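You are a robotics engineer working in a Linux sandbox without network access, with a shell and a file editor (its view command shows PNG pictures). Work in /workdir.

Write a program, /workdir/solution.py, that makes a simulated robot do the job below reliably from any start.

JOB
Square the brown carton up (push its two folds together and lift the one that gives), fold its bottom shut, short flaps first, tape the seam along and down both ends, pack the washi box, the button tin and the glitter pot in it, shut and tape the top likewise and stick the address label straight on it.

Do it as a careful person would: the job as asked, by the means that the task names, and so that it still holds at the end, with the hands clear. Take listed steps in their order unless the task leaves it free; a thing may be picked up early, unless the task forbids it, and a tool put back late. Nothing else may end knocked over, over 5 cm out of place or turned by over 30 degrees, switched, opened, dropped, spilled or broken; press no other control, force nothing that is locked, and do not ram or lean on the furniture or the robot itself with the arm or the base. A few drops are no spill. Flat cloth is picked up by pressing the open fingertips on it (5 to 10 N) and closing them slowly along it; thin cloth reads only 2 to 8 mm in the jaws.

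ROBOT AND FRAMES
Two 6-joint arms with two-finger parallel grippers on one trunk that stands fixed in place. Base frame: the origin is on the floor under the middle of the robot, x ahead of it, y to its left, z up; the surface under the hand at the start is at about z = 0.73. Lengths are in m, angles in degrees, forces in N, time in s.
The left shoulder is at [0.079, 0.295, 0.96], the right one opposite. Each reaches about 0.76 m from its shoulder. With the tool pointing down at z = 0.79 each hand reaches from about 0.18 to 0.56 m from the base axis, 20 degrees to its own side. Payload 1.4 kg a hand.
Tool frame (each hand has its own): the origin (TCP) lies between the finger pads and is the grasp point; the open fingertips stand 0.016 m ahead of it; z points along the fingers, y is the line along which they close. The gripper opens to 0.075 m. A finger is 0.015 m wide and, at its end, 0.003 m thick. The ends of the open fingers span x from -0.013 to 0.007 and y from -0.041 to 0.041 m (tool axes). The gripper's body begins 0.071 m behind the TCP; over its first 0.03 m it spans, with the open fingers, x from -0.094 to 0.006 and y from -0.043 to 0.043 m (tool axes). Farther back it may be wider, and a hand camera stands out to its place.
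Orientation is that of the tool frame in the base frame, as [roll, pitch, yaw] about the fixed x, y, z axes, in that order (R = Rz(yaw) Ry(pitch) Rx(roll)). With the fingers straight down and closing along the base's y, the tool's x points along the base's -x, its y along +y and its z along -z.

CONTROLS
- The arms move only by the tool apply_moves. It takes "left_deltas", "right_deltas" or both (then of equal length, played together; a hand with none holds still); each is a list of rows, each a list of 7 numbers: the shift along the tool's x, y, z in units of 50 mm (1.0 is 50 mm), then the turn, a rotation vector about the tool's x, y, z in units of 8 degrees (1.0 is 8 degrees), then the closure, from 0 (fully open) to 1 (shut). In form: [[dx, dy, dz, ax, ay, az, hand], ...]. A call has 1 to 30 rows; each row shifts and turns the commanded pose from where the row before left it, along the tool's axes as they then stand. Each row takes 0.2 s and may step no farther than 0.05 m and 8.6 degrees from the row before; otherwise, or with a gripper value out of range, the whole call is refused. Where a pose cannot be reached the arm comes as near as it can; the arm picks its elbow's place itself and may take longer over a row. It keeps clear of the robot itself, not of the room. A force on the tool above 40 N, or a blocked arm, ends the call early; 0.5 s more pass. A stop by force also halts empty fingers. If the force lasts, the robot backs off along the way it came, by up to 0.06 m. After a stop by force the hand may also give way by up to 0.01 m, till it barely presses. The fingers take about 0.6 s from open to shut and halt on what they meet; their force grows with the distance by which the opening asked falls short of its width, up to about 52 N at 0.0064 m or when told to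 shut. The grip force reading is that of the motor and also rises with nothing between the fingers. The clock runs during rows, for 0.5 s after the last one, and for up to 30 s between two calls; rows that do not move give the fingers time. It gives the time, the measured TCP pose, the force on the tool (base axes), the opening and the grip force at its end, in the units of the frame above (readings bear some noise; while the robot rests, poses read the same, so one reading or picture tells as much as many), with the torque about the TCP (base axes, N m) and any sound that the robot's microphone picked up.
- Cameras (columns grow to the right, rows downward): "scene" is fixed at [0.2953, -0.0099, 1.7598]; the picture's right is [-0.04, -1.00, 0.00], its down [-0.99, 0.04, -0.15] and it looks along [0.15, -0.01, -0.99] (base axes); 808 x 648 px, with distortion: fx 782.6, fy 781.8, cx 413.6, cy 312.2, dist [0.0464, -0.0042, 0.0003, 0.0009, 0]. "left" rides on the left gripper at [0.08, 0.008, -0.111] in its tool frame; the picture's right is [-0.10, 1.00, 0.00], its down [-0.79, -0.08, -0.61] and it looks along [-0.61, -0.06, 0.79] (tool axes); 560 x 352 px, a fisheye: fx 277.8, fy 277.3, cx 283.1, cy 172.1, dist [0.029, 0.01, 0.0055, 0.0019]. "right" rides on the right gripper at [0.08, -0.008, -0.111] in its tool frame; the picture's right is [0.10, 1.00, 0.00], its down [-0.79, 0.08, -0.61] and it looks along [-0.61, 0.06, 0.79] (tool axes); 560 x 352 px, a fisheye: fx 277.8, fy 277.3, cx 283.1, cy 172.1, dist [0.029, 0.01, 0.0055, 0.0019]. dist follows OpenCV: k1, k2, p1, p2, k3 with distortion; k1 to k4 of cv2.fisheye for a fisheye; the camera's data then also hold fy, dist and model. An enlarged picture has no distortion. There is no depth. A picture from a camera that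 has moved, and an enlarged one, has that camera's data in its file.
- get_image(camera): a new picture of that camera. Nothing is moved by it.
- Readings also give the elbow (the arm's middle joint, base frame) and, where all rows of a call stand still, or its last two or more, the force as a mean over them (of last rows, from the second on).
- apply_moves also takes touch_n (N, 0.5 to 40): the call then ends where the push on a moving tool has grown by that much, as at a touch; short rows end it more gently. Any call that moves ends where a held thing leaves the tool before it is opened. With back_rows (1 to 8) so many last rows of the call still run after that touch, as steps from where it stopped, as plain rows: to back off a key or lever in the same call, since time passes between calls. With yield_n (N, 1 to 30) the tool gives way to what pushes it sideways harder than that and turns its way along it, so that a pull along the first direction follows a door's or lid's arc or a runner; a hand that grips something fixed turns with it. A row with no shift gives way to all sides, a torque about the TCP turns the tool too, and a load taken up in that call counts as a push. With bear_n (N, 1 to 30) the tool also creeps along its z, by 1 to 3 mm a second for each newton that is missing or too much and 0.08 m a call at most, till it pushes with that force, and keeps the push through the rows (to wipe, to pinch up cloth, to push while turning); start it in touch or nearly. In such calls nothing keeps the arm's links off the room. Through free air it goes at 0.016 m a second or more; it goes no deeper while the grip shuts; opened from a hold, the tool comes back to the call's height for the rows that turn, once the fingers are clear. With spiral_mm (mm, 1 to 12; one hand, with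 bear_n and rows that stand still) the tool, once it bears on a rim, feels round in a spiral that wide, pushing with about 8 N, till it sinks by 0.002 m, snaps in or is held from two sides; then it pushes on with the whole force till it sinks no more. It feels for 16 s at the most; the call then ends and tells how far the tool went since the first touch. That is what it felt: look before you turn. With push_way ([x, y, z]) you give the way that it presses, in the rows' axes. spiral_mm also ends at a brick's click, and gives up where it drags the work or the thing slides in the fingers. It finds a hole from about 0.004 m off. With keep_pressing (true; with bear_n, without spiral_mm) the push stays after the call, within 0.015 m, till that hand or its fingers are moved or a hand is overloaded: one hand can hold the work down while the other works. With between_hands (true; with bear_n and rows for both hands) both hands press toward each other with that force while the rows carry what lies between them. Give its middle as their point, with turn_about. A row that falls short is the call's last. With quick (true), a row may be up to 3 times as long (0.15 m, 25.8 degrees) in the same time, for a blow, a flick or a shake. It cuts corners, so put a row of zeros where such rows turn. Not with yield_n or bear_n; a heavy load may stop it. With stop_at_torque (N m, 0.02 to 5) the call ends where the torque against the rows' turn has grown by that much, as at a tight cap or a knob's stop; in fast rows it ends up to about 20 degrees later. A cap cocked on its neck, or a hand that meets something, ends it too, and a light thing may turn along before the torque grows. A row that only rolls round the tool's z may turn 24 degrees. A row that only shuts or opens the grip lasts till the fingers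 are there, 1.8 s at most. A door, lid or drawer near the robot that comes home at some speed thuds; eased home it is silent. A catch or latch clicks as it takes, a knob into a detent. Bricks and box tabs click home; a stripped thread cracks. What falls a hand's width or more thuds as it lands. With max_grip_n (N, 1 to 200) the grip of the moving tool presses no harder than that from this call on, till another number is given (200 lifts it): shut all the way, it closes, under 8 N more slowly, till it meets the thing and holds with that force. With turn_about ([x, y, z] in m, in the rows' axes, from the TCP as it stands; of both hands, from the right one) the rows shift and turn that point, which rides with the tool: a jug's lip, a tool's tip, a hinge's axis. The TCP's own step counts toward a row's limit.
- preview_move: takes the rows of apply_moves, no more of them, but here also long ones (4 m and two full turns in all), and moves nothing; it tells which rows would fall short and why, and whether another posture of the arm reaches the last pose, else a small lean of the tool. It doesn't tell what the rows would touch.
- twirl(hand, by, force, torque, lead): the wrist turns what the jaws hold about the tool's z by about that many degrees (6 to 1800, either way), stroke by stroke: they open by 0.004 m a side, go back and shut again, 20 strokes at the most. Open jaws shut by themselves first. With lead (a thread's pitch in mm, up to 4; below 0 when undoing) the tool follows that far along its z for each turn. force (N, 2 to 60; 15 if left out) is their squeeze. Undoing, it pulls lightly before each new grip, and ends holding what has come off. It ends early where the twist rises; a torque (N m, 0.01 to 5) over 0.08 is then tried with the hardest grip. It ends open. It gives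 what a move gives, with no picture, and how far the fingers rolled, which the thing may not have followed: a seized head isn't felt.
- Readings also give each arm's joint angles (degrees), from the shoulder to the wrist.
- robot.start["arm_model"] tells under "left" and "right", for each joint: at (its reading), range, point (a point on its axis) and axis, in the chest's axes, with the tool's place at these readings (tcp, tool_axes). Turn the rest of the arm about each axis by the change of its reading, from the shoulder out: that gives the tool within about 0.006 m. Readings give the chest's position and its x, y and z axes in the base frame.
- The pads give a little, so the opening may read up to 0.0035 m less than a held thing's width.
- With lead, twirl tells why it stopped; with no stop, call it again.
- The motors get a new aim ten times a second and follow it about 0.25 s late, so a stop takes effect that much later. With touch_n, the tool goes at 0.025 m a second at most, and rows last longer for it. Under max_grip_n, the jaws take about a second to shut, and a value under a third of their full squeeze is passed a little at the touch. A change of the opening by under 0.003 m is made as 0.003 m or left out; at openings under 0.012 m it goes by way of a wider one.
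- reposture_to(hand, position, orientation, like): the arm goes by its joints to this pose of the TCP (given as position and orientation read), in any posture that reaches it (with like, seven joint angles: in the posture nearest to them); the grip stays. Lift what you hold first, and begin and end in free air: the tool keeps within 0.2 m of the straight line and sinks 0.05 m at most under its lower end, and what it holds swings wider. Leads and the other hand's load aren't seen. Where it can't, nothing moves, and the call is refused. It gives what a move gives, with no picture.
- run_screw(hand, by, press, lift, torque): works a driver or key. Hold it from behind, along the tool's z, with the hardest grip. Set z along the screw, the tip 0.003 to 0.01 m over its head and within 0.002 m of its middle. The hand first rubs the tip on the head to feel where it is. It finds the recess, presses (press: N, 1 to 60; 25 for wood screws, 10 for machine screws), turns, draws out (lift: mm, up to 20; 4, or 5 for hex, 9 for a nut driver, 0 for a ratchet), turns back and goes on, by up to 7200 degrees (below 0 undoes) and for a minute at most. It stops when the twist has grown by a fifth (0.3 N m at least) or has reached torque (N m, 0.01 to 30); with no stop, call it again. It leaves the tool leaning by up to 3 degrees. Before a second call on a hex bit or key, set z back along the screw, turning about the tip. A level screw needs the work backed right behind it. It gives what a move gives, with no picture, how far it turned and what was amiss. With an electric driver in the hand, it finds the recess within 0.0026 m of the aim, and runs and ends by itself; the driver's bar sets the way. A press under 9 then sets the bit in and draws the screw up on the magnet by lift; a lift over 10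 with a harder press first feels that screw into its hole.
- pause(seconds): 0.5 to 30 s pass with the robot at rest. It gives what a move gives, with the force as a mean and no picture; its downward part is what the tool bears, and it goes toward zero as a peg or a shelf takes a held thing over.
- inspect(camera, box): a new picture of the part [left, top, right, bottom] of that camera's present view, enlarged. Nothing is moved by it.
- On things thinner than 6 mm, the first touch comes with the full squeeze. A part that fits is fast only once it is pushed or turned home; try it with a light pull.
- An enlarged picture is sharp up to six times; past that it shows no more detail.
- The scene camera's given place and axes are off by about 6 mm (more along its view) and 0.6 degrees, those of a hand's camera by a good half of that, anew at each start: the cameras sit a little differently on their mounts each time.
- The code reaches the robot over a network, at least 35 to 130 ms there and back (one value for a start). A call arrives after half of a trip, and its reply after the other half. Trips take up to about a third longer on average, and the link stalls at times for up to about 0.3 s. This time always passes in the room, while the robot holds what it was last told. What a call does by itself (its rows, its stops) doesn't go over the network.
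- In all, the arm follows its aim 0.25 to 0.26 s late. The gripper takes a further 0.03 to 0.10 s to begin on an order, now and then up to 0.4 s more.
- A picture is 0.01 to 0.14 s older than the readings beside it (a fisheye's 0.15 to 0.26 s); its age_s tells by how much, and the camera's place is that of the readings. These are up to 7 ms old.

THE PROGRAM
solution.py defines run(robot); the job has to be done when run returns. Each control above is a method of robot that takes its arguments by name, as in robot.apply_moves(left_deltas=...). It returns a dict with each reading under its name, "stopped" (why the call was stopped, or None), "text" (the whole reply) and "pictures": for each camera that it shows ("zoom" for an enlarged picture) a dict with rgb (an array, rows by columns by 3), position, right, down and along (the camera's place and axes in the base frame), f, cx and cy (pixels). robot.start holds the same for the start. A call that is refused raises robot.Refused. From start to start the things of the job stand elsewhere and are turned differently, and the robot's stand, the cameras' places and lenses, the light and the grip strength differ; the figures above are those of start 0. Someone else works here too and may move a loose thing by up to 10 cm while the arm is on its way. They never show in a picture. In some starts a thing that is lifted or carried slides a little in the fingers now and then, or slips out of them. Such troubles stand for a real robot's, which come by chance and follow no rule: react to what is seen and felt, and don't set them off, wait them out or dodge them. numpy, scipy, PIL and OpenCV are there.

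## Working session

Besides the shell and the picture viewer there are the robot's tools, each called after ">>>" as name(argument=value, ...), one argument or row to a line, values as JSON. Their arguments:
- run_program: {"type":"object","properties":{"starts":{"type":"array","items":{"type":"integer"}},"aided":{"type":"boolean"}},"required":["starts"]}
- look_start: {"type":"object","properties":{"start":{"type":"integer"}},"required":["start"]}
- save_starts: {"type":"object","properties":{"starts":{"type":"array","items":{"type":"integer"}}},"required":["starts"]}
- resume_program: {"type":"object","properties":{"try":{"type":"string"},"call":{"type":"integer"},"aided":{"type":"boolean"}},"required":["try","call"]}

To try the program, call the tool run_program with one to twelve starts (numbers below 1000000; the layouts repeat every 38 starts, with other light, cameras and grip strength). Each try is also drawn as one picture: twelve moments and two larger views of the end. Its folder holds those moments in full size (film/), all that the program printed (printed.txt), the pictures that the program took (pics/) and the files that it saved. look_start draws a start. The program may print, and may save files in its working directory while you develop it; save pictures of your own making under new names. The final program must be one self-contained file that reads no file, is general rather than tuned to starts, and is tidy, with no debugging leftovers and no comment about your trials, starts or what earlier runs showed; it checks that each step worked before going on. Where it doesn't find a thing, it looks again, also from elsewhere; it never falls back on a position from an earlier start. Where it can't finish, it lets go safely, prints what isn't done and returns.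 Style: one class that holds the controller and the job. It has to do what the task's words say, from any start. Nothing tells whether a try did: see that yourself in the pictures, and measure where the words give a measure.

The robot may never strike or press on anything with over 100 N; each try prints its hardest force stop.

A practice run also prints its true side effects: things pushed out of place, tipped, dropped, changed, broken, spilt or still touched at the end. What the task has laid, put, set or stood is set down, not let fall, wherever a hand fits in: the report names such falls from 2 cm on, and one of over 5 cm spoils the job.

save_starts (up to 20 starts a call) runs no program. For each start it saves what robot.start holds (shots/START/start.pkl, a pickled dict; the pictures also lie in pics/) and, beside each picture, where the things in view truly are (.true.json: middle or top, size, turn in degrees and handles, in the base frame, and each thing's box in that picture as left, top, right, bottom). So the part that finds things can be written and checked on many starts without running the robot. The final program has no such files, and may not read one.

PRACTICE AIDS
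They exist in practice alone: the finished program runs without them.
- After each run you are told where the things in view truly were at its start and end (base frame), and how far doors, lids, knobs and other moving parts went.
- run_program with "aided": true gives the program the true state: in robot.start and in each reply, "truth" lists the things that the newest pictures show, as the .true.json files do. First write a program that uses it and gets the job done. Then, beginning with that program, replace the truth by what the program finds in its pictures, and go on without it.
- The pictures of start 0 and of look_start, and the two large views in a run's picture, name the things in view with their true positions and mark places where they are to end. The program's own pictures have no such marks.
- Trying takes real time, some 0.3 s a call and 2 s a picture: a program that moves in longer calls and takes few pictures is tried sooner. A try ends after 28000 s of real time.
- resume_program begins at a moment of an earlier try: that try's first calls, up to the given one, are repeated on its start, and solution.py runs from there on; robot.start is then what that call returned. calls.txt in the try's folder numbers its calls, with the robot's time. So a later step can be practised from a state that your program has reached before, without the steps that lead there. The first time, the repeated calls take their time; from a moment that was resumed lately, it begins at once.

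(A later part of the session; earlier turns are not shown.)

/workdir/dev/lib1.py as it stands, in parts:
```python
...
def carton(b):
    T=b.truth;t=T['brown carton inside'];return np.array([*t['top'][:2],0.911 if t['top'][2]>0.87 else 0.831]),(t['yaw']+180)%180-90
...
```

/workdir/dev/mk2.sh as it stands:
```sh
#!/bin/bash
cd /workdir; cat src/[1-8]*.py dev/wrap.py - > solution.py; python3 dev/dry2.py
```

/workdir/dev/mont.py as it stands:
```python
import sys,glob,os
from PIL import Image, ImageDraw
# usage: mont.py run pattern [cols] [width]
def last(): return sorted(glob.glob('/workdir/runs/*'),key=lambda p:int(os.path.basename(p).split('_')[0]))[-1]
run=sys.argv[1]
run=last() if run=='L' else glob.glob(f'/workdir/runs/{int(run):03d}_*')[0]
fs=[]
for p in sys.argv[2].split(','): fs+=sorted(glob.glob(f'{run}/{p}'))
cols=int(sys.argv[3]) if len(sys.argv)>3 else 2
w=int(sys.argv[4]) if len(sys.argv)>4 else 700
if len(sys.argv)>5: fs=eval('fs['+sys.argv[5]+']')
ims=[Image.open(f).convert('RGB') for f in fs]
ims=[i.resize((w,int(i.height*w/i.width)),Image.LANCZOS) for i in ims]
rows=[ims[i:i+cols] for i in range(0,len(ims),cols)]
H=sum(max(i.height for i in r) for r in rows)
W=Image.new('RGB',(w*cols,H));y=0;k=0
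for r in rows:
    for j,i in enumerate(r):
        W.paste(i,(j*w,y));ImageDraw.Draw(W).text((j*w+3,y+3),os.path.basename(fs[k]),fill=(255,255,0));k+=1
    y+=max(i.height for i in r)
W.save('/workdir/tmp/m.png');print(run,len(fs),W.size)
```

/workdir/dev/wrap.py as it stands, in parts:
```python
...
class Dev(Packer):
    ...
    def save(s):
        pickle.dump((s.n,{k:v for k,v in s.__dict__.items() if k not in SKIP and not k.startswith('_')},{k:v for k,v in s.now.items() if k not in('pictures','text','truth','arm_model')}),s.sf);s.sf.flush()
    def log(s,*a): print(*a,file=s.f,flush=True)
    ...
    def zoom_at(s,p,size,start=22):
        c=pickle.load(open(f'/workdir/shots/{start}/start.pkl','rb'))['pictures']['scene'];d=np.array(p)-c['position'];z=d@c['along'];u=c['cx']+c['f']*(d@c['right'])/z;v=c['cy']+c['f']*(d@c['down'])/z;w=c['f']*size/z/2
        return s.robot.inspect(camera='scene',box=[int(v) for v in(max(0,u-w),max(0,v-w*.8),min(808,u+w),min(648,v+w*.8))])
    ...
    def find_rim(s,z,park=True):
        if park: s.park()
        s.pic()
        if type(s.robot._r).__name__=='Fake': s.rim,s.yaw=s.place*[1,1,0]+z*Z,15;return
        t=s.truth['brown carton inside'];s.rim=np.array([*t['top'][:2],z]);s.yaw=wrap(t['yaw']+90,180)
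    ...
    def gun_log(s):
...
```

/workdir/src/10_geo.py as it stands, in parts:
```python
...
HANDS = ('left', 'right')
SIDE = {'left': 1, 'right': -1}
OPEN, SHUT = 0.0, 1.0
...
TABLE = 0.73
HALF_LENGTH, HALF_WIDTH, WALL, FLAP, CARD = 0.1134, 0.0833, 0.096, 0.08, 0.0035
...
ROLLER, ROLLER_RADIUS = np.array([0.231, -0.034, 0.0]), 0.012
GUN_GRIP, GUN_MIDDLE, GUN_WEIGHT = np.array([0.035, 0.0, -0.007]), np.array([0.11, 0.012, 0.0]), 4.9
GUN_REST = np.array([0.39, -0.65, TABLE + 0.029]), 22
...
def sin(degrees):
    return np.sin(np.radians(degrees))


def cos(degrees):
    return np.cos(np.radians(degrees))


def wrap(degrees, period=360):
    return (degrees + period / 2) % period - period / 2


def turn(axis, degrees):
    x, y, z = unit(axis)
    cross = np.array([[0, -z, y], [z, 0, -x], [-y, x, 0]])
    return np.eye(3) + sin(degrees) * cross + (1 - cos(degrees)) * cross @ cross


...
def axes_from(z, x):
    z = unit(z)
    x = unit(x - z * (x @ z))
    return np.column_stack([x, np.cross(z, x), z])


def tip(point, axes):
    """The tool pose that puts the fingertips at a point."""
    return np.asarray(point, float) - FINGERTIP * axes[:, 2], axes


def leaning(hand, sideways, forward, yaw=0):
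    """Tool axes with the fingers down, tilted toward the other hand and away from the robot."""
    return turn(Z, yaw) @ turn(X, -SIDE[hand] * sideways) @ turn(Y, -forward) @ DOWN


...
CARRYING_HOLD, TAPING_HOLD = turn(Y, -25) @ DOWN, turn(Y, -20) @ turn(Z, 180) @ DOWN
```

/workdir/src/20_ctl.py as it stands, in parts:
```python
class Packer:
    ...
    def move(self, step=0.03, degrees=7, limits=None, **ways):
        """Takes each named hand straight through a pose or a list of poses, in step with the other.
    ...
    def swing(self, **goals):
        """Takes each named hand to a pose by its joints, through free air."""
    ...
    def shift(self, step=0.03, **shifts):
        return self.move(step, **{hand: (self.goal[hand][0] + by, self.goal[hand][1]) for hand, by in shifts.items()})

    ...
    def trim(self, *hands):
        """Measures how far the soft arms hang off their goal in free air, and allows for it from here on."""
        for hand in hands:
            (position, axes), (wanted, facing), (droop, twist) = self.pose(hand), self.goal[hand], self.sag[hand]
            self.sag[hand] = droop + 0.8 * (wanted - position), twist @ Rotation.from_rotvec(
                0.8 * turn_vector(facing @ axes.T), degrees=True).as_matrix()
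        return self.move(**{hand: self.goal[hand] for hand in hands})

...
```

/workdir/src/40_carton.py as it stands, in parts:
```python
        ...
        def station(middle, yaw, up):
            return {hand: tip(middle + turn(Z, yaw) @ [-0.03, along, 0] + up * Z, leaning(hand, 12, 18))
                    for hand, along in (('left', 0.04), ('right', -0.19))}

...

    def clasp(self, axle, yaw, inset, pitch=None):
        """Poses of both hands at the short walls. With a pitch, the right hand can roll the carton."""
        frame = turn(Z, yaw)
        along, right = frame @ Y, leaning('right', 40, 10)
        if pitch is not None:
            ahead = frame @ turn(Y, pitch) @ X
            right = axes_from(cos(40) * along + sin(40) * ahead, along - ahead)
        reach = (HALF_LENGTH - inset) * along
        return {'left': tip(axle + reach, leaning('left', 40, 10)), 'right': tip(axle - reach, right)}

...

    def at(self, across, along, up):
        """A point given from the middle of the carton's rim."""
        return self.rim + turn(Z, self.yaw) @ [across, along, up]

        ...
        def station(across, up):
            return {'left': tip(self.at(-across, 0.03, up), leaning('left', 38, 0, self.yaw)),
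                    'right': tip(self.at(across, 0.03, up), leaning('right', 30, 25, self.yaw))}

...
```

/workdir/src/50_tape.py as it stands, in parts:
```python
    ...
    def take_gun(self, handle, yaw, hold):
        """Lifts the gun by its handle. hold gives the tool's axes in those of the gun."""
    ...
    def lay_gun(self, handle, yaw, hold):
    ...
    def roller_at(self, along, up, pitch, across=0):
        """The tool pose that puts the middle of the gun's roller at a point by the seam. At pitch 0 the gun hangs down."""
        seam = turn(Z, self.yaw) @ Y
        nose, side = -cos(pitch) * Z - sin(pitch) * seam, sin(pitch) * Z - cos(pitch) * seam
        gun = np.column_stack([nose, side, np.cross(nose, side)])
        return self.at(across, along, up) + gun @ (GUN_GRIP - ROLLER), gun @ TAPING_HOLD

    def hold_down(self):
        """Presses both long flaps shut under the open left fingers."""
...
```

```bash
cd /workdir && dev/lg 50 150 | grep -v inspect; python3 dev/mont.py L 'pics/*zoom.png' 4 420 -10:
```

```text
runs/064_start22
127 252 run:mo r [478 -264 858] e [3 7 5] [1 -1 1] F [5 -7 -3] o 22 m 40 
 wall 90 B [90,90,90,90] T [0,0,-3,4] [0.447,-0.149,0.901] -75.0 90
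 roller true [7 -125 -50] read [1 -119 -53] phi -21 side 3.5 M [-0.61, -0.09, 0.03]
129 254 run:mo r [482 -263 886] e [6 7 5] [1 -2 1] F [2 -2 -8] o 22 m 39 
 roller true [11 -126 -23] read [4 -120 -25] phi -20 side 4.4 M [-0.75, -0.3, -0.08]
131 256 run:mo r [475 -246 923] e [-1 24 16] [5 -1 2] F [0 0 -6] o 22 m 39 
 roller true [5 -98 16] read [2 -101 12] phi -26 side 3.3 M [-0.18, -0.04, -0.07]
133 258 run:mo r [457 -236 920] e [-12 11 -3] [2 2 2] F [3 -3 3] o 22 m 48 heard:rip
 roller true [-5 -87 15] read [-13 -86 9] phi -23 side 1.1 M [0.5, 0.39, 0.1]
135 261 run:mo r [455 -188 920] e [1 0 -3] [0 -1 2] F [3 -2 6] o 22 m 58 heard:rip
 roller true [3 -41 15] read [-3 -40 9] phi -20 side 2.1 M [0.54, 0.36, 0.09]
137 264 run:mo r [439 -124 922] e [4 -3 -1] [-1 -1 2] F [3 -1 5] o 22 m 57 heard:rip, rip
 roller true [6 25 15] read [-1 26 11] phi -19 side 3.1 M [0.43, 0.27, 0.09]
139 267 run:mo r [446 -125 936] e [11 -4 13] [-1 -5 1] F [-3 0 9] o 22 m 42 
 wall 90 B [90,90,90,90] T [0,0,-3,5] [0.449,-0.148,0.901] -75.0 90
 roller true [-1 22 32] read [3 23 25] phi -48 side 1.8 M [0.17, 0.67, 0.09]
141 268 run:mo r [446 -133 951] e [8 -2 10] [0 -3 0] F [-3 4 -2] o 22 m 36 
 wall 90 B [90,90,90,90] T [0,0,-3,5] [0.448,-0.148,0.901] -75.0 90
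 roller true [2 13 43] read [2 15 40] phi -54 side 2.0 M [0.1, -0.11, -0.21]
143 272 run:mo r [450 -153 1025] e [7 -3 4] [0 -2 1] F [-2 0 -7] o 22 m 44 heard:snap
 wall 90 B [90,90,90,90] T [0,0,-4,5] [0.448,-0.148,0.901] -75.0 90
 roller true [-1 -9 118] read [1 -6 114] phi -40 side 1.4 M [-0.14, -0.09, 0.04]
145 274 run:mo r [511 -350 1026] e [16 -7 5] [-1 -3 -1] F [-4 3 -8] o 22 m 35 
 wall 90 B [90,90,90,90] T [0,0,-4,5] [0.448,-0.149,0.901] -75.0 90
 roller true [9 -210 121] read [8 -210 115] phi -19 side 3.6 M [-0.1, -0.01, -0.06]
147 get_image left
/workdir/runs/064_start22 10 (1680, 1008)
```

View /workdir/tmp/m.png

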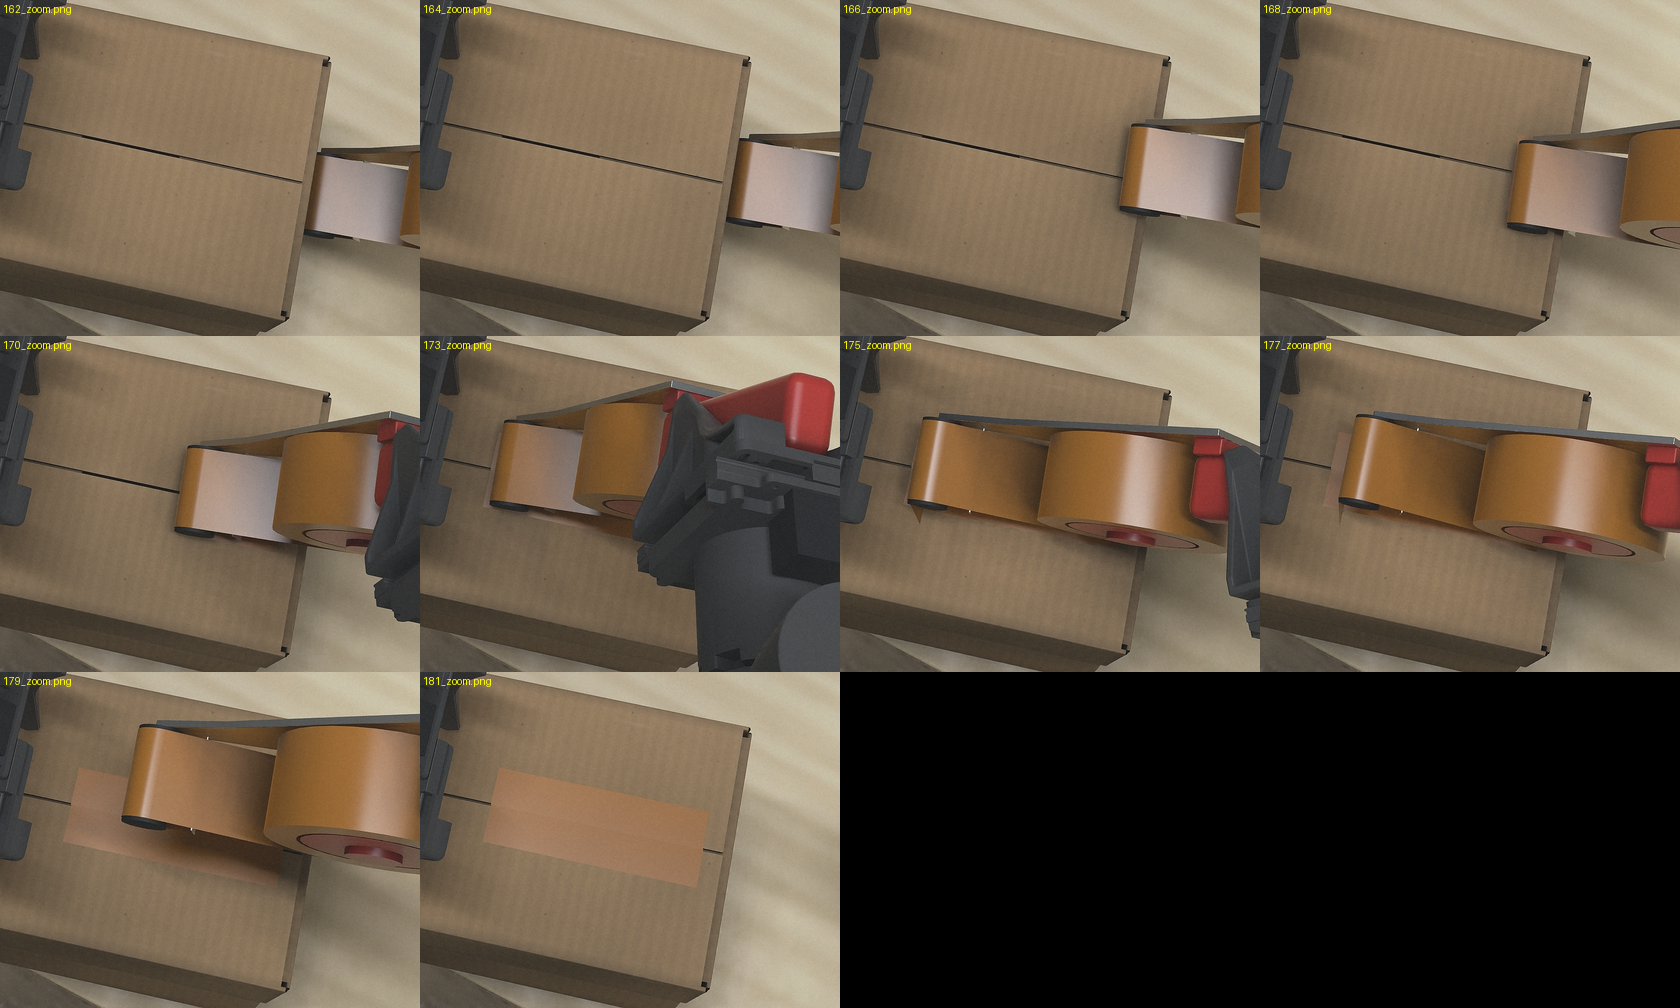

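```bash
cd /workdir && dev/lg 30 150 033 | grep -v wall; python3 dev/mont.py 33 'pics/*zoom.png' 4 420 -4:; cp tmp/m.png tmp/m1.png; python3 dev/mont.py 34 'pics/*zoom.png' 4 420 0:4; python3 -c "
from PIL import Image
a=Image.open('tmp/m1.png');b=Image.open('tmp/m.png');c=Image.new('RGB',(a.width,a.height+b.height));c.paste(a,(0,0));c.paste(b,(0,a.height));c.save('tmp/m.png')"
```

```text
runs/033_start22
140 216.7 r [475 -196 1171] e [-8 1 0] [1 2 0] F [-4 -1 -8] o 0.0218 q [25, -8, 99, 18, 122, 5] 
142 218.5 r [461 -333 1146] e [-10 -2 -14] [1 5 -1] F [4 0 0] o 0.0218 q [-5, -17, 108, 18, 90, 5] 
 gun h [0.451 -0.335 1.18 ] roller [0.4675 -0.2847 0.9526] phi -4 side -2.7
144 220.0 r [455 -330 1043] e [-17 1 -19] [1 7 0] F [0 2 -3] o 0.0218 q [-6, -18, 132, -4, 87, 7] 
145 222.1 r [463 -266 1047] e [-15 -11 -14] [-5 5 0] F [-5 -5 -6] o 0.0218 q [10, -16, 131, -5, 104, 8] 
 gun h [0.452 -0.27 1.08 ] roller [0.4676 -0.2322 0.8501] phi -1 side -2.9
147 224.2 r [466 -267 1083] e [-12 -11 -14] [-5 5 -1] F [0 -4 -8] o 0.0218 q [10, -17, 123, 2, 105, 8] heard:rip
 gun h [0.455 -0.27 1.116] roller [0.4734 -0.2319 0.8864] phi -1 side -3.5
149 226.7 r [460 -340 1085] e [-11 0 -12] [2 5 0] F [0 1 -3] o 0.0218 q [-8, -18, 124, 2, 85, 8] 
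 gun h [0.448 -0.344 1.118] roller [0.469 -0.2773 0.8952] phi -9 side -3.5
/workdir/runs/033_start22 4 (1680, 336)
/workdir/runs/034_start22 4 (1680, 420)
```

View /workdir/tmp/m.png

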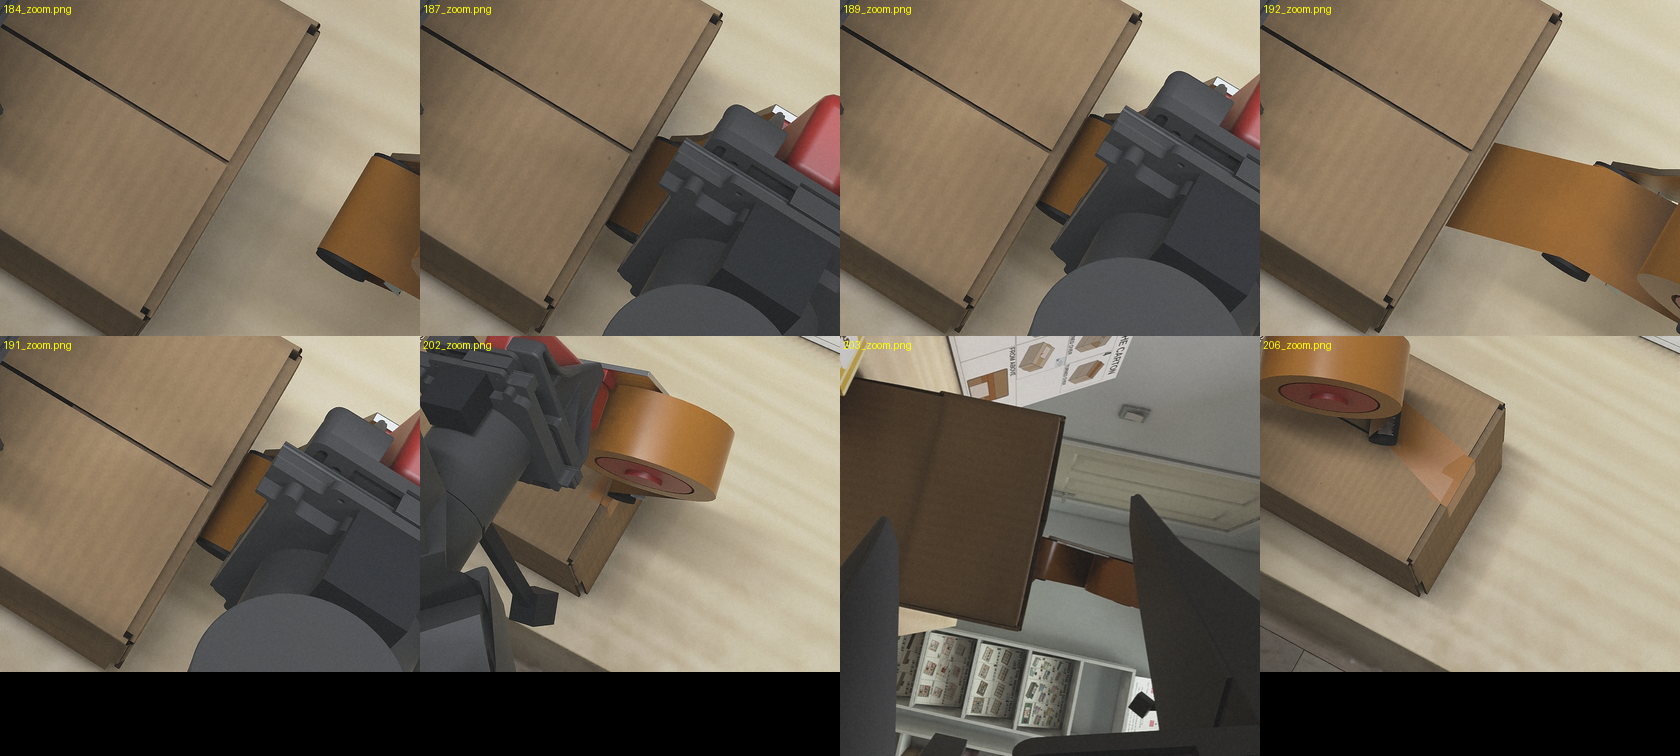

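```bash
cd /workdir && dev/mk2.sh <<'E'
def run(robot):
    b=Dev(robot,63,126)
    b.rim[:2]=0.447,-0.149
    s=turn(Z,b.yaw)@Y
    def G(a,v,phi,fs,fz): return (*b.roller_at(a,v,phi,-0.012),fs*s-fz*Z)
    def see(): b.zoom_at(b.at(0,-0.1,0),0.26);b.gun_log()
    for f in (5,8,12):
        b.move(0.008,right=[G(-0.15,-0.06,-20,0,0),G(-0.125,-0.06,-20,f,0)])
        b.move(0.005,right=G(-0.125,-0.03,-20,f,0));see()
        b.move(0.01,right=G(-0.17,-0.03,-20,0,0));see()
        b.move(0.02,right=G(-0.23,-0.03,-20,0,0))
E
```

```text
dry ok 12 calls 28 s
```

>>> resume_program(
  try="063_start22",
  call=126,
  aided=true,
)

```text
start 22: the program ran to its end; ended at 278 s after 18 calls; force stops 0; side effects: swap carton back bottom is still touched; swap carton front bottom is still touched; swap gun is still touched; picture: runs/065_start22/film.png
truly, at the start (base frame, m): brown carton middle [0.484, -0.094, 0.732], turned -91.0 degrees; washi box middle [0.57, 0.227, 0.75], turned -108.0 degrees; brown carton inside top [0.442, -0.094, 0.813], turned -91.0 degrees; button tin middle [0.664, 0.248, 0.752], turned -95.0 degrees; glitter pot middle [0.641, 0.162, 0.761], turned -105.0 degrees; address label middle [0.765, 0.175, 0.811], turned -105.0 degrees; brown carton left bottom flap middle [0.4, -0.063, 0.738], turned to 0.0 degrees (shut 90.0, open 0.0); brown carton front bottom flap middle [0.395, -0.093, 0.732], turned to 0.0 degrees (shut 90.0, open 0.0); brown carton back bottom flap middle [0.393, -0.253, 0.741], turned to 0.0 degrees (shut 90.0, open 0.0); brown carton left wall middle [0.485, -0.064, 0.738], turned to 2.0 degrees (shut 90.0, open 0.0); brown carton back wall middle [0.482, -0.254, 0.741], turned to 178.0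 degrees (shut 90.0, open 0.0); brown carton left top flap middle [0.57, -0.065, 0.738], turned to 0.0 degrees (shut 90.0, open 0.0); brown carton front top flap middle [0.573, -0.095, 0.732], turned to 0.0 degrees (shut 90.0, open 0.0); brown carton back top flap middle [0.571, -0.255, 0.741], turned to 0.0 degrees (shut 90.0, open 0.0)
truly, at the end (base frame, m): brown carton middle [0.369, -0.17, 0.859], turned -75.0 degrees; washi box middle [0.57, 0.227, 0.75], turned -108.0 degrees; brown carton inside top [0.448, -0.149, 0.901], turned -75.0 degrees; button tin middle [0.664, 0.248, 0.752], turned -95.0 degrees; glitter pot middle [0.641, 0.162, 0.761], turned -105.0 degrees; address label middle [0.765, 0.175, 0.811], turned -105.0 degrees; brown carton left bottom flap middle [0.43, -0.08, 0.903], turned to 90.0 degrees (shut 90.0, open 0.0); brown carton left wall middle [0.419, -0.04, 0.859], turned to 90.1 degrees (shut 90.0, open 0.0); red tape gun middle [0.529, -0.475, 1.002], turned 90.0 degrees; brown carton back bottom flap middle [0.488, -0.138, 0.907], turned to 90.3 degrees (shut 90.0, open 0.0); brown carton front bottom flap middle [0.408, -0.159, 0.907], turned to 90.3 degrees (shut 90.0, open 0.0); brown carton back wall middle [0.527, -0.127, 0.859], turned to 89.9 degrees (shut 90.0, open 0.0); brown carton left top flap middle [0.419, -0.04, 0.774], turned to 0.0 degrees (shut 90.0, open 0.0); brown carton right bottom flap middle [0.466, -0.217, 0.903], turned to 90.0 degrees (shut 90.0, open 0.0); brown carton back top flap middle [0.524, -0.128, 0.77], turned to 4.5 degrees (shut 90.0, open 0.0); brown carton front top flap middle [0.366, -0.17, 0.77], turned to -3.5 degrees (shut 90.0, open 0.0)
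truly, parts that move: brown carton left bottom flap turns from 90 (shut) to 0 (open) degrees: 0 at the start, 0 to 90 on the way, 90 at the end; brown carton front bottom flap turns from 90 (shut) to 0 (open) degrees: 0 at the start, 0 to 90.3 on the way, 90.3 at the end; brown carton back bottom flap turns from 90 (shut) to 0 (open) degrees: 0 at the start, 0 to 90.3 on the way, 90.3 at the end; brown carton left wall turns from 90 (shut) to 0 (open) degrees: 2 at the start, 2 to 90.1 on the way, 90.1 at the end; brown carton back wall turns from 90 (shut) to 0 (open) degrees: 178 at the start, 89.9 to 178 on the way, 89.9 at the end; brown carton left top flap turns from 90 (shut) to 0 (open) degrees: 0 at the start, 0 to 0 on the way, 0 at the end; brown carton front top flap turns from 90 (shut) to 0 (open) degrees: 0 at the start, -3.5 to 0 on the way, -3.5 at the end; brown carton back top flap turns from 90 (shut) to 0 (open) degrees: 0 at the start, 0 to 4.5 on the way, 4.5 at the end
```

```bash
cd /workdir && dev/lg 50 150 | grep -v inspect; python3 dev/mont.py L 'pics/*zoom.png' 6 280 -6:
```

```text
runs/065_start22
127 252 run:mo r [470 -267 854] e [3 6 3] [1 -1 2] F [5 -6 -3] o 22 m 40 
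 wall 90 B [90,90,90,90] T [0,0,-3,4] [0.447,-0.149,0.901] -75.0 90
128 254 run:mo r [474 -267 886] e [6 6 5] [1 -2 1] F [2 -2 -8] o 22 m 40 
 roller true [2 -124 -20] read [-4 -121 -25] phi -21 side 4.1 M [-0.59, -0.25, -0.04]
130 256 run:mo r [490 -322 886] e [11 -6 5] [-1 -2 0] F [-4 3 -6] o 22 m 39 
 roller true [3 -179 -21] read [-3 -178 -25] phi -19 side 4.0 M [-0.07, 0.0, -0.09]
132 257 run:mo r [508 -382 886] e [13 -8 5] [-1 -2 -1] F [-5 4 -6] o 22 m 34 
133 262 run:mo r [471 -265 856] e [3 8 5] [2 -1 2] F [5 -9 -3] o 22 m 37 
134 264 run:mo r [474 -264 887] e [6 9 6] [1 -2 2] F [2 -5 -8] o 22 m 37 heard:rip
 roller true [2 -124 -21] read [-4 -118 -24] phi -20 side 3.8 M [-0.94, -0.41, -0.03]
136 266 run:mo r [486 -317 884] e [7 0 3] [0 -1 0] F [-4 3 -5] o 22 m 39 
 roller true [0 -173 -21] read [-6 -172 -27] phi -20 side 3.5 M [0.0, 0.02, 0.0]
138 267 run:mo r [509 -382 885] e [14 -8 4] [-1 -2 -1] F [-4 4 -6] o 22 m 34 heard:snap
139 272 run:mo r [470 -260 859] e [3 13 8] [2 -2 3] F [5 -12 -4] o 22 m 34 
 wall 90 B [90,90,90,90] T [0,0,-4,4] [0.448,-0.149,0.901] -75.0 90
140 274 run:mo r [472 -260 887] e [5 13 6] [2 -2 3] F [3 -7 -9] o 22 m 34 heard:rip
 roller true [0 -125 -23] read [-5 -113 -24] phi -20 side 3.6 M [-1.51, -0.46, -0.09]
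142 277 run:mo r [484 -315 885] e [4 2 4] [0 -1 0] F [-2 2 -4] o 22 m 39 
 roller true [-2 -170 -21] read [-8 -169 -26] phi -20 side 3.5 M [0.02, 0.07, 0.04]
144 278 run:mo r [509 -383 884] e [14 -8 3] [-1 -2 -1] F [-4 4 -7] o 22 m 34 heard:snap
/workdir/runs/065_start22 6 (1680, 224)
```

View /workdir/tmp/m.png

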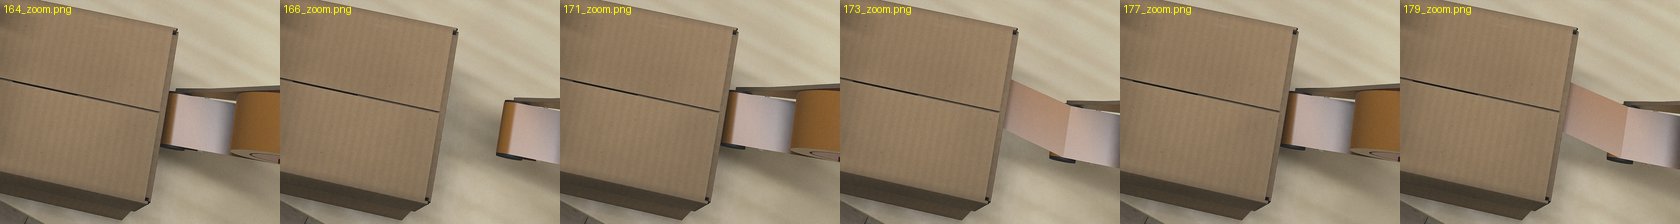

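```bash
cd /workdir && cat >> src/50_tape.py <<'E'

    def tape_half(self):
        """Rolls tape up the right end of the carton and along the seam past the middle, then tears it off."""
        def roller(along, up, inward=0, down=0):
            return (*self.roller_at(along, up, -20, across), inward * turn(Z, self.yaw) @ Y - down * Z)

        wall, top, across = -HALF_LENGTH - ROLLER_RADIUS, ROLLER_RADIUS, -0.008
        self.hold_down()
        self.take_gun(*GUN_REST, TAPING_HOLD)
        self.shift(right=0.1 * Z)
        self.pivot['right'] = TAPING_HOLD.T @ (ROLLER - GUN_GRIP)
        self.swing(right=roller(wall - 0.07, 0.05))
        self.move(right=[roller(wall - 0.04, 0.02), roller(wall - 0.035, -0.062)])
        self.trim('right')
        self.move(0.008, right=roller(wall, -0.062, 12))
        self.move(0.005, right=[roller(wall, -0.02, 12), roller(wall, 0.008, 10)])
        self.move(0.005, right=[roller(wall + 0.015, top, 6, 12), roller(wall + 0.02, top, 0, 15)])
        self.move(0.006, right=roller(0.025, top, 2, 15))
        self.move(0.015, right=[roller(0.02, 0.04), roller(-0.02, 0.12)])
        self.move(right=roller(wall - 0.07, 0.1))
        self.move(left=(self.goal['left'][0] + 0.1 * Z, self.goal['left'][1], 0 * Z))
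        self.lay_gun(*GUN_REST, TAPING_HOLD)
E
python3 - <<'E'
s=open('/workdir/src/40_carton.py').read()
i=s.index('    def clasp(');j=s.index('    def at(self')
s=s[:i]+'''    def clasp(self, axle, yaw, reach, pitch=None):
        """Poses of both hands, facing each other across an axle. With a pitch, the right hand can roll the carton."""
        frame = turn(Z, yaw)
        along, right = frame @ Y, leaning('right', 40, 12, 0.6 * yaw)
        if pitch is not None:
            ahead = frame @ turn(Y, pitch) @ X
            right = axes_from(cos(40) * along + sin(40) * ahead, along - ahead)
        return {'left': tip(axle + reach * along, leaning('left', 40, 12, 0.6 * yaw)), 'right': tip(axle - reach * along, right)}

    def through(self, stations, step=0.02):
        return self.move(step, **{hand: [station[hand] for station in stations] for hand in HANDS})

    def roll_over(self, axle, yaw, height, heading):
        """Takes the carton between the hands and sets it down a quarter turn on, its near side up."""
        landing, tight = self.place + height * Z, HALF_LENGTH - 0.022
        self.closure.update(left=SHUT, right=0.25)
        self.swing(**self.clasp(axle + 0.12 * Z, yaw, HALF_LENGTH + 0.06, 25))
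        self.move(**self.clasp(axle, yaw, HALF_LENGTH + 0.04, 12))
        self.trim(*HANDS)
        self.move(0.012, **self.clasp(axle, yaw, tight, 12))
        top = (axle + landing) / 2 * [1, 1, 0] + (TABLE + 0.165) * Z
        self.through([self.clasp(axle * [1, 1, 0] + (top[2] - 0.02) * Z, yaw, tight, 20),
                      self.clasp(top, (yaw + heading) / 2, tight, 55),
                      self.clasp(landing * [1, 1, 0] + (top[2] - 0.01) * Z, heading, tight, 95),
                      self.clasp(landing, heading, tight, 102)])
        self.move(0.012, **self.clasp(landing, heading, HALF_LENGTH + 0.035, 102))
        self.move(**self.clasp(landing * [1, 1, 0] + 0.97 * Z, heading, HALF_LENGTH + 0.06, 70))

    def slide(self, by):
        """Takes the standing carton between the fingertips, draws it to the work place and turns it.

        Returns the angle by which it was turned, which the reach of the arms may keep below the one asked."""
        grip = wrap(self.yaw + np.clip(by, -16, 16), 90) - np.clip(by, -16, 16)
        half = HALF_LENGTH if abs(wrap(grip - self.yaw, 180)) < 45 else HALF_WIDTH
        by = np.clip(grip + by, -48, 48) - grip
        middle = self.rim - 0.028 * Z
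        way = (self.place - middle) * [1, 1, 0]
        self.closure.update(left=SHUT, right=SHUT)
        self.swing(**self.clasp(middle + 0.11 * Z, grip, half + 0.04))
        self.move(**self.clasp(middle, grip, half + 0.028))
        self.trim(*HANDS)
        self.move(0.012, **self.clasp(middle, grip, half - 0.01))
        self.through([self.clasp(middle + way * part, grip + by * part, half - 0.01) for part in np.linspace(0.2, 1, 5)]
                     + [self.clasp(middle + way, grip + by, half + 0.025)], 0.012)
        self.move(**self.clasp(middle + way + 0.11 * Z, grip + by, half + 0.04))
        return by

'''+s[j:]
open('/workdir/src/40_carton.py','w').write(s)
s=open('/workdir/dev/wrap.py').read()
s=s.replace("s.rim,s.yaw=s.place*[1,1,0]+z*Z,15;return","s.rim,s.yaw=s.place*[1,1,0]+z*Z,getattr(s,'fake_yaw',15);return")
open('/workdir/dev/wrap.py','w').write(s)
E
dev/mk2.sh <<'E'
def run(robot):
    b=Dev(robot,62,104)
    b.find_rim(0.911,False)
    b.tape_half();b.find_rim(0.911)
    rest=-180
    for k in range(3):
        by=b.slide(rest if k<2 else wrap(15-b.yaw,180));rest-=by;b.fake_yaw=wrap(b.yaw+by,180);b.log('by',by);b.find_rim(0.911)
    b.zoom_at(b.at(0,0.1,-0.03),0.25)
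    b.tape_half();b.find_rim(0.911);b.zoom_at(b.at(0,0,0),0.3)
E
```

```text
eased call 30 right 6 [-15.  52.  31. 102.  49. -21.] 0.989
eased call 34 left 13 [28. 76. 14. 75. 51.  9.] 1.098
eased call 34 left 18 [25. 76. 14. 78. 50.  5.] 1.129
eased call 35 left 24 [24. 66. 14. 88. 50.  3.] 1.211
eased call 37 right 18 [ -5.  64.  14. 113.  50. -30.] 1.107
eased call 38 right 6 [ -4.  75.  14. 102.  50. -29.] 1.014
eased call 41 left 11 [31. 76. 14. 73. 52. 13.] 1.075
eased call 41 left 14 [28. 76. 14. 76. 51.  8.] 1.102
eased call 42 left 22 [26. 66. 14. 87. 50.  7.] 1.185
eased call 44 right 22 [ -7.  65.  14. 113.  50. -33.] 1.15
eased call 45 right 10 [ -7.  75.  14. 103.  50. -32.] 1.06
eased call 49 right 6 [-15.  52.  31. 102.  49. -21.] 0.989
dry ok 79 calls 169 s
```

```bash
cd /workdir && python3 - <<'E'
s=open('/workdir/src/40_carton.py').read()
i=s.index('        frame = turn(Z, yaw)\n        along, right = frame');j=s.index('    def through')
s=s[:i]+'''        frame = turn(Z, yaw)
        along = frame @ Y
        axes = {hand: leaning(hand, 40, 12, 0.8 * yaw) if SIDE[hand] * yaw > 0
                else leaning(hand, 40 + 0.15 * abs(yaw), 12 + 0.45 * abs(yaw)) for hand in HANDS}
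        if pitch is not None:
            ahead = frame @ turn(Y, pitch) @ X
            axes['right'] = axes_from(cos(40) * along + sin(40) * ahead, along - ahead)
        return {hand: tip(axle + SIDE[hand] * reach * along, axes[hand]) for hand in HANDS}

'''+s[j:]
s=s.replace("def slide(self, by):","def slide(self, by, clear=0.065):").replace("middle + 0.11 * Z, grip, half + 0.04","middle + clear * Z, grip, half + 0.035").replace("middle + way + 0.11 * Z, grip + by, half + 0.04","middle + way + clear * Z, grip + by, half + 0.03")
open('/workdir/src/40_carton.py','w').write(s)
E
cat > tmp/main.py <<'E'
def run(robot):
    b=Dev(robot,62,104)
    b.find_rim(0.911,False)
    b.tape_half();b.find_rim(0.911)
    rest=-180
    for k in range(3):
        by=b.slide(rest if k<2 else wrap(15-b.yaw,180));rest-=by;b.fake_yaw=wrap(b.yaw+by,180);b.log('by',by);b.find_rim(0.911)
    b.zoom_at(b.at(0,0.1,-0.03),0.25)
    b.tape_half();b.find_rim(0.911);b.zoom_at(b.at(0,0,0),0.3)
E
dev/mk2.sh < tmp/main.py
```

```text
dry ok 79 calls 168 s
```

>>> resume_program(
  try="062_start22",
  call=104,
  aided=true,
)

```text
start 22: the program ran to its end; ended at 392 s after 87 calls; force stops 0; side effects: none; picture: runs/066_start22/film.png
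truly, at the start (base frame, m): brown carton middle [0.484, -0.094, 0.732], turned -91.0 degrees; washi box middle [0.57, 0.227, 0.75], turned -108.0 degrees; brown carton inside top [0.442, -0.094, 0.813], turned -91.0 degrees; button tin middle [0.664, 0.248, 0.752], turned -95.0 degrees; glitter pot middle [0.641, 0.162, 0.761], turned -105.0 degrees; address label middle [0.765, 0.175, 0.811], turned -105.0 degrees; brown carton left bottom flap middle [0.4, -0.063, 0.738], turned to 0.0 degrees (shut 90.0, open 0.0); brown carton front bottom flap middle [0.395, -0.093, 0.732], turned to 0.0 degrees (shut 90.0, open 0.0); brown carton back bottom flap middle [0.393, -0.253, 0.741], turned to 0.0 degrees (shut 90.0, open 0.0); brown carton left wall middle [0.485, -0.064, 0.738], turned to 2.0 degrees (shut 90.0, open 0.0); brown carton back wall middle [0.482, -0.254, 0.741], turned to 178.0 degrees (shut 90.0, open 0.0); brown carton left top flap middle [0.57, -0.065, 0.738], turned to 0.0 degrees (shut 90.0, open 0.0); brown carton front top flap middle [0.573, -0.095, 0.732], turned to 0.0 degrees (shut 90.0, open 0.0); brown carton back top flap middle [0.571, -0.255, 0.741], turned to 0.0 degrees (shut 90.0, open 0.0)
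truly, at the end (base frame, m): brown carton middle [0.531, -0.127, 0.859], turned 104.0 degrees; washi box middle [0.57, 0.227, 0.75], turned -108.0 degrees; brown carton inside top [0.452, -0.147, 0.901], turned 104.0 degrees; button tin middle [0.664, 0.248, 0.752], turned -95.0 degrees; glitter pot middle [0.641, 0.162, 0.761], turned -105.0 degrees; address label middle [0.765, 0.175, 0.811], turned -105.0 degrees; red tape gun middle [0.463, -0.599, 0.759], turned 23.0 degrees; brown carton left wall middle [0.48, -0.256, 0.859], turned to 90.1 degrees (shut 90.0, open 0.0); brown carton left bottom flap middle [0.469, -0.216, 0.903], turned to 90.0 degrees (shut 90.0, open 0.0); brown carton back wall middle [0.373, -0.168, 0.859], turned to 89.9 degrees (shut 90.0, open 0.0); brown carton back bottom flap middle [0.412, -0.158, 0.907], turned to 90.3 degrees (shut 90.0, open 0.0); brown carton left top flap middle [0.48, -0.256, 0.774], turned to -0.0 degrees (shut 90.0, open 0.0); brown carton right wall middle [0.424, -0.039, 0.859], turned to 90.1 degrees (shut 90.0, open 0.0); brown carton back top flap middle [0.372, -0.168, 0.77], turned to -1.0 degrees (shut 90.0, open 0.0); brown carton front bottom flap middle [0.492, -0.137, 0.907], turned to 90.3 degrees (shut 90.0, open 0.0); brown carton right bottom flap middle [0.435, -0.078, 0.903], turned to 90.0 degrees (shut 90.0, open 0.0)
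truly, parts that move: brown carton left bottom flap turns from 90 (shut) to 0 (open) degrees: 0 at the start, 0 to 90 on the way, 90 at the end; brown carton front bottom flap turns from 90 (shut) to 0 (open) degrees: 0 at the start, 0 to 90.3 on the way, 90.3 at the end; brown carton back bottom flap turns from 90 (shut) to 0 (open) degrees: 0 at the start, 0 to 90.3 on the way, 90.3 at the end; brown carton left wall turns from 90 (shut) to 0 (open) degrees: 2 at the start, 2 to 90.1 on the way, 90.1 at the end; brown carton back wall turns from 90 (shut) to 0 (open) degrees: 178 at the start, 89.9 to 178 on the way, 89.9 at the end; brown carton left top flap turns from 90 (shut) to 0 (open) degrees: 0 at the start, 0 to 0 on the way, -0 at the end; brown carton front top flap turns from 90 (shut) to 0 (open) degrees: 0 at the start, -3.4 to 8.2 on the way, 1.1 at the end; brown carton back top flap turns from 90 (shut) to 0 (open) degrees: 0 at the start, -4 to 4.4 on the way, -1 at the end
```

```bash
cd /workdir && dev/lg 200 130 | grep -E "tape_half|wall|by |through|slide:mo|stopped|leant" | cut -c1-120 | head -80; python3 dev/mont.py L 'pics/*.png' 4 420 -8:
```

```text
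 wall 90 B [87,87,53,52] T [0,0,0,1] [0.443,-0.149,0.901] -75.0 90
 wall 90 B [90,90,90,90] T [0,0,-2,3] [0.446,-0.148,0.901] -75.0 90
 wall 90 B [90,90,90,90] T [0,0,-3,4] [0.446,-0.148,0.901] -75.0 90
116 240 tape_half:sh r [430 -642 907] e [3 -8 -5] [-2 0 0] F [0 0 -6] o 22 m 13 
 wall 90 B [90,90,90,90] T [0,0,-3,4] [0.447,-0.149,0.901] -75.0 90
117 245 tape_half:sw r [480 -334 958] e [-6 6 -3] [2 2 -1] F [4 -3 0] o 22 m 37 
118 246 tape_half:mo r [465 -300 848] e [-12 6 -1] [1 2 1] F [-2 1 -1] o 22 m 40 
119 247 tape_half:tr r [478 -307 848] e [1 -1 -1] [0 0 0] F [0 -1 -3] o 22 m 41 
120 250 tape_half:mo r [469 -260 855] e [1 12 6] [2 -1 2] F [4 -11 -3] o 22 m 35 
121 253 tape_half:mo r [433 -210 944] e [-35 62 25] [12 5 5] F [-1 0 -8] o 22 m 36 heard:rip, rip
 wall 90 B [90,90,90,90] T [0,0,-3,4] [0.447,-0.148,0.901] -75.0 90
122 256 tape_half:mo r [447 -238 916] e [-16 15 -7] [3 3 1] F [2 -1 8] o 22 m 52 
123 261 tape_half:mo r [441 -134 918] e [12 -7 -5] [-2 -2 0] F [2 -1 8] o 22 m 55 heard:rip, rip, rip
124 264 tape_half:mo r [450 -174 1031] e [9 -3 0] [0 -1 -1] F [-4 1 -8] o 22 m 61 heard:snap
 wall 90 B [90,90,90,90] T [0,0,-3,4] [0.448,-0.148,0.901] -75.0 90
125 266 tape_half:mo r [497 -347 1011] e [11 -7 0] [-1 -1 -2] F [-4 4 -9] o 22 m 38 
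126 268 tape_half:mo l [432 -87 1019] e [7 -6 8] [-2 -3 0] F [-4 4 -2] o 75 m 37 
 wall 90 B [90,90,90,90] T [0,0,-3,1] [0.443,-0.146,0.901] -75.0 90
 wall 90 B [90,90,90,90] T [0,0,-1,1] [0.443,-0.146,0.901] -75.0 90
137 288 slide:mo l [401 -7 881] e [-5 3 -2] [1 1 0] F [0 1 2] o 0 m 63 
137 288 slide:mo r [478 -283 883] e [-2 -1 0] [0 1 0] F [0 0 1] o 0 m 44 
139 290 slide:mo l [415 -40 878] e [-1 6 -5] [1 0 0] F [-6 8 0] o 0 m 61 
139 290 slide:mo r [478 -254 876] e [8 -8 -7] [-2 -2 0] F [5 -7 1] o 0 m 45 
 wall 90 B [90,90,90,90] T [0,0,-1,1] [0.446,-0.145,0.901] -74.0 90
140 294 through:mo l [548 -59 889] e [5 -2 6] [-1 -2 1] F [-6 3 0] o 0 m 66 
140 294 through:mo r [343 -243 881] e [6 -1 -2] [0 -1 -1] F [4 -1 -1] o 0 m 26 
 wall 90 B [90,90,90,90] T [0,0,0,1] [0.439,-0.155,0.901] -136.0 90
141 295 slide:mo l [553 -59 950] e [7 -5 2] [-1 -2 1] F [0 0 -2] o 0 m 66 
141 295 slide:mo r [342 -248 947] e [8 -2 -1] [0 -2 -1] F [0 2 -2] o 0 m 37 
by -63.0
145 302 slide:mo l [355 -73 880] e [-7 2 -3] [1 1 -1] F [-1 0 2] o 0 m 32 
145 302 slide:mo r [513 -238 881] e [-3 -3 -2] [0 1 0] F [0 -1 2] o 0 m 44 
147 305 slide:mo l [382 -95 876] e [-6 7 -7] [2 1 0] F [-8 8 2] o 0 m 32 
147 305 slide:mo r [504 -216 881] e [14 -8 -2] [-2 -3 -1] F [6 -6 0] o 0 m 46 
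 wall 90 B [90,90,90,90] T [0,0,0,1] [0.442,-0.15,0.901] -137.0 90
148 309 through:mo l [525 -80 886] e [5 -3 3] [-1 -1 1] F [-6 4 0] o 0 m 64 
148 309 through:mo r [366 -223 884] e [7 0 1] [0 -1 -1] F [2 1 0] o 0 m 29 
 wall 90 B [90,90,90,90] T [0,0,0,0] [0.444,-0.158,0.901] 137.0 90
149 310 slide:mo l [532 -79 950] e [8 -5 2] [-1 -2 1] F [0 0 -3] o 0 m 64 
149 310 slide:mo r [365 -226 947] e [9 0 -1] [0 -2 0] F [0 1 -3] o 0 m 40 
by -92.0
153 317 slide:mo l [334 -58 880] e [-7 4 -3] [1 1 -1] F [1 0 3] o 0 m 29 
153 317 slide:mo r [545 -254 882] e [-2 0 -1] [0 1 0] F [-1 -1 2] o 0 m 43 
155 319 slide:mo l [363 -81 874] e [-5 7 -9] [2 1 0] F [-9 8 2] o 0 m 29 
155 319 slide:mo r [534 -240 882] e [14 -11 -1] [-2 -4 -1] F [7 -6 -1] o 0 m 45 
 wall 90 B [90,90,90,90] T [0,0,0,0] [0.445,-0.155,0.902] 136.0 90
156 322 through:mo l [408 -17 881] e [3 -1 -2] [0 0 1] F [4 -3 -1] o 0 m 63 
156 322 through:mo r [481 -286 880] e [5 -3 -3] [0 -1 -1] F [-4 2 0] o 0 m 43 
 wall 90 B [90,90,90,90] T [0,0,0,0] [0.447,-0.149,0.901] 105.0 90
157 324 slide:mo l [413 -17 950] e [10 -5 2] [-1 -2 1] F [0 -1 -3] o 0 m 64 
157 324 slide:mo r [482 -293 942] e [5 -4 -6] [0 -1 -1] F [1 0 -2] o 0 m 30 
by -32.0
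 wall 90 B [90,90,90,90] T [0,0,1,0] [0.447,-0.149,0.901] 105.0 90
 wall 90 B [90,90,90,90] T [0,0,7,-3] [0.457,-0.147,0.901] 105.0 90
 wall 90 B [90,90,90,90] T [0,0,8,-3] [0.457,-0.147,0.901] 105.0 90
171 347 tape_half:sh r [431 -641 905] e [4 -6 -7] [-2 0 0] F [1 -1 -7] o 22 m 13 
172 352 tape_half:sw r [483 -337 958] e [-7 3 -3] [2 2 -1] F [5 -5 -2] o 22 m 37 
 wall 90 B [90,90,90,90] T [0,0,8,-4] [0.458,-0.147,0.901] 105.0 90
173 353 tape_half:mo r [468 -300 848] e [-13 6 -1] [1 2 1] F [-1 -1 -2] o 22 m 41 
174 354 tape_half:tr r [484 -308 850] e [3 -2 1] [0 -1 0] F [0 -2 -2] o 22 m 42 
175 357 tape_half:mo r [474 -259 855] e [2 13 6] [2 -1 2] F [5 -12 -4] o 22 m 35 
176 361 tape_half:mo r [438 -208 945] e [-34 65 26] [12 5 5] F [0 0 -8] o 22 m 37 heard:rip, rip
177 363 tape_half:mo r [453 -241 914] e [-13 11 -9] [2 3 1] F [1 -1 7] o 22 m 53 
178 369 tape_half:mo r [444 -136 916] e [11 -9 -7] [-2 -2 0] F [2 -2 9] o 22 m 56 heard:rip, rip, rip
179 371 tape_half:mo r [458 -175 1033] e [14 -4 2] [-1 -2 -1] F [-4 1 -9] o 22 m 61 heard:snap
180 373 tape_half:mo r [505 -345 1012] e [15 -5 1] [-1 -2 -2] F [-4 4 -9] o 22 m 38 
 wall 90 B [90,90,90,90] T [0,0,8,-4] [0.459,-0.147,0.901] 105.0 90
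181 375 tape_half:mo l [435 -83 1013] e [6 -2 2] [-1 -2 0] F [3 -2 0] o 75 m 37 
 wall 90 B [90,90,90,90] T [0,0,1,-4] [0.452,-0.147,0.901] 104.0 90
 wall 90 B [90,90,90,90] T [0,0,1,-1] [0.452,-0.147,0.901] 104.0 90
/workdir/runs/066_start22 8 (1680, 672)
```

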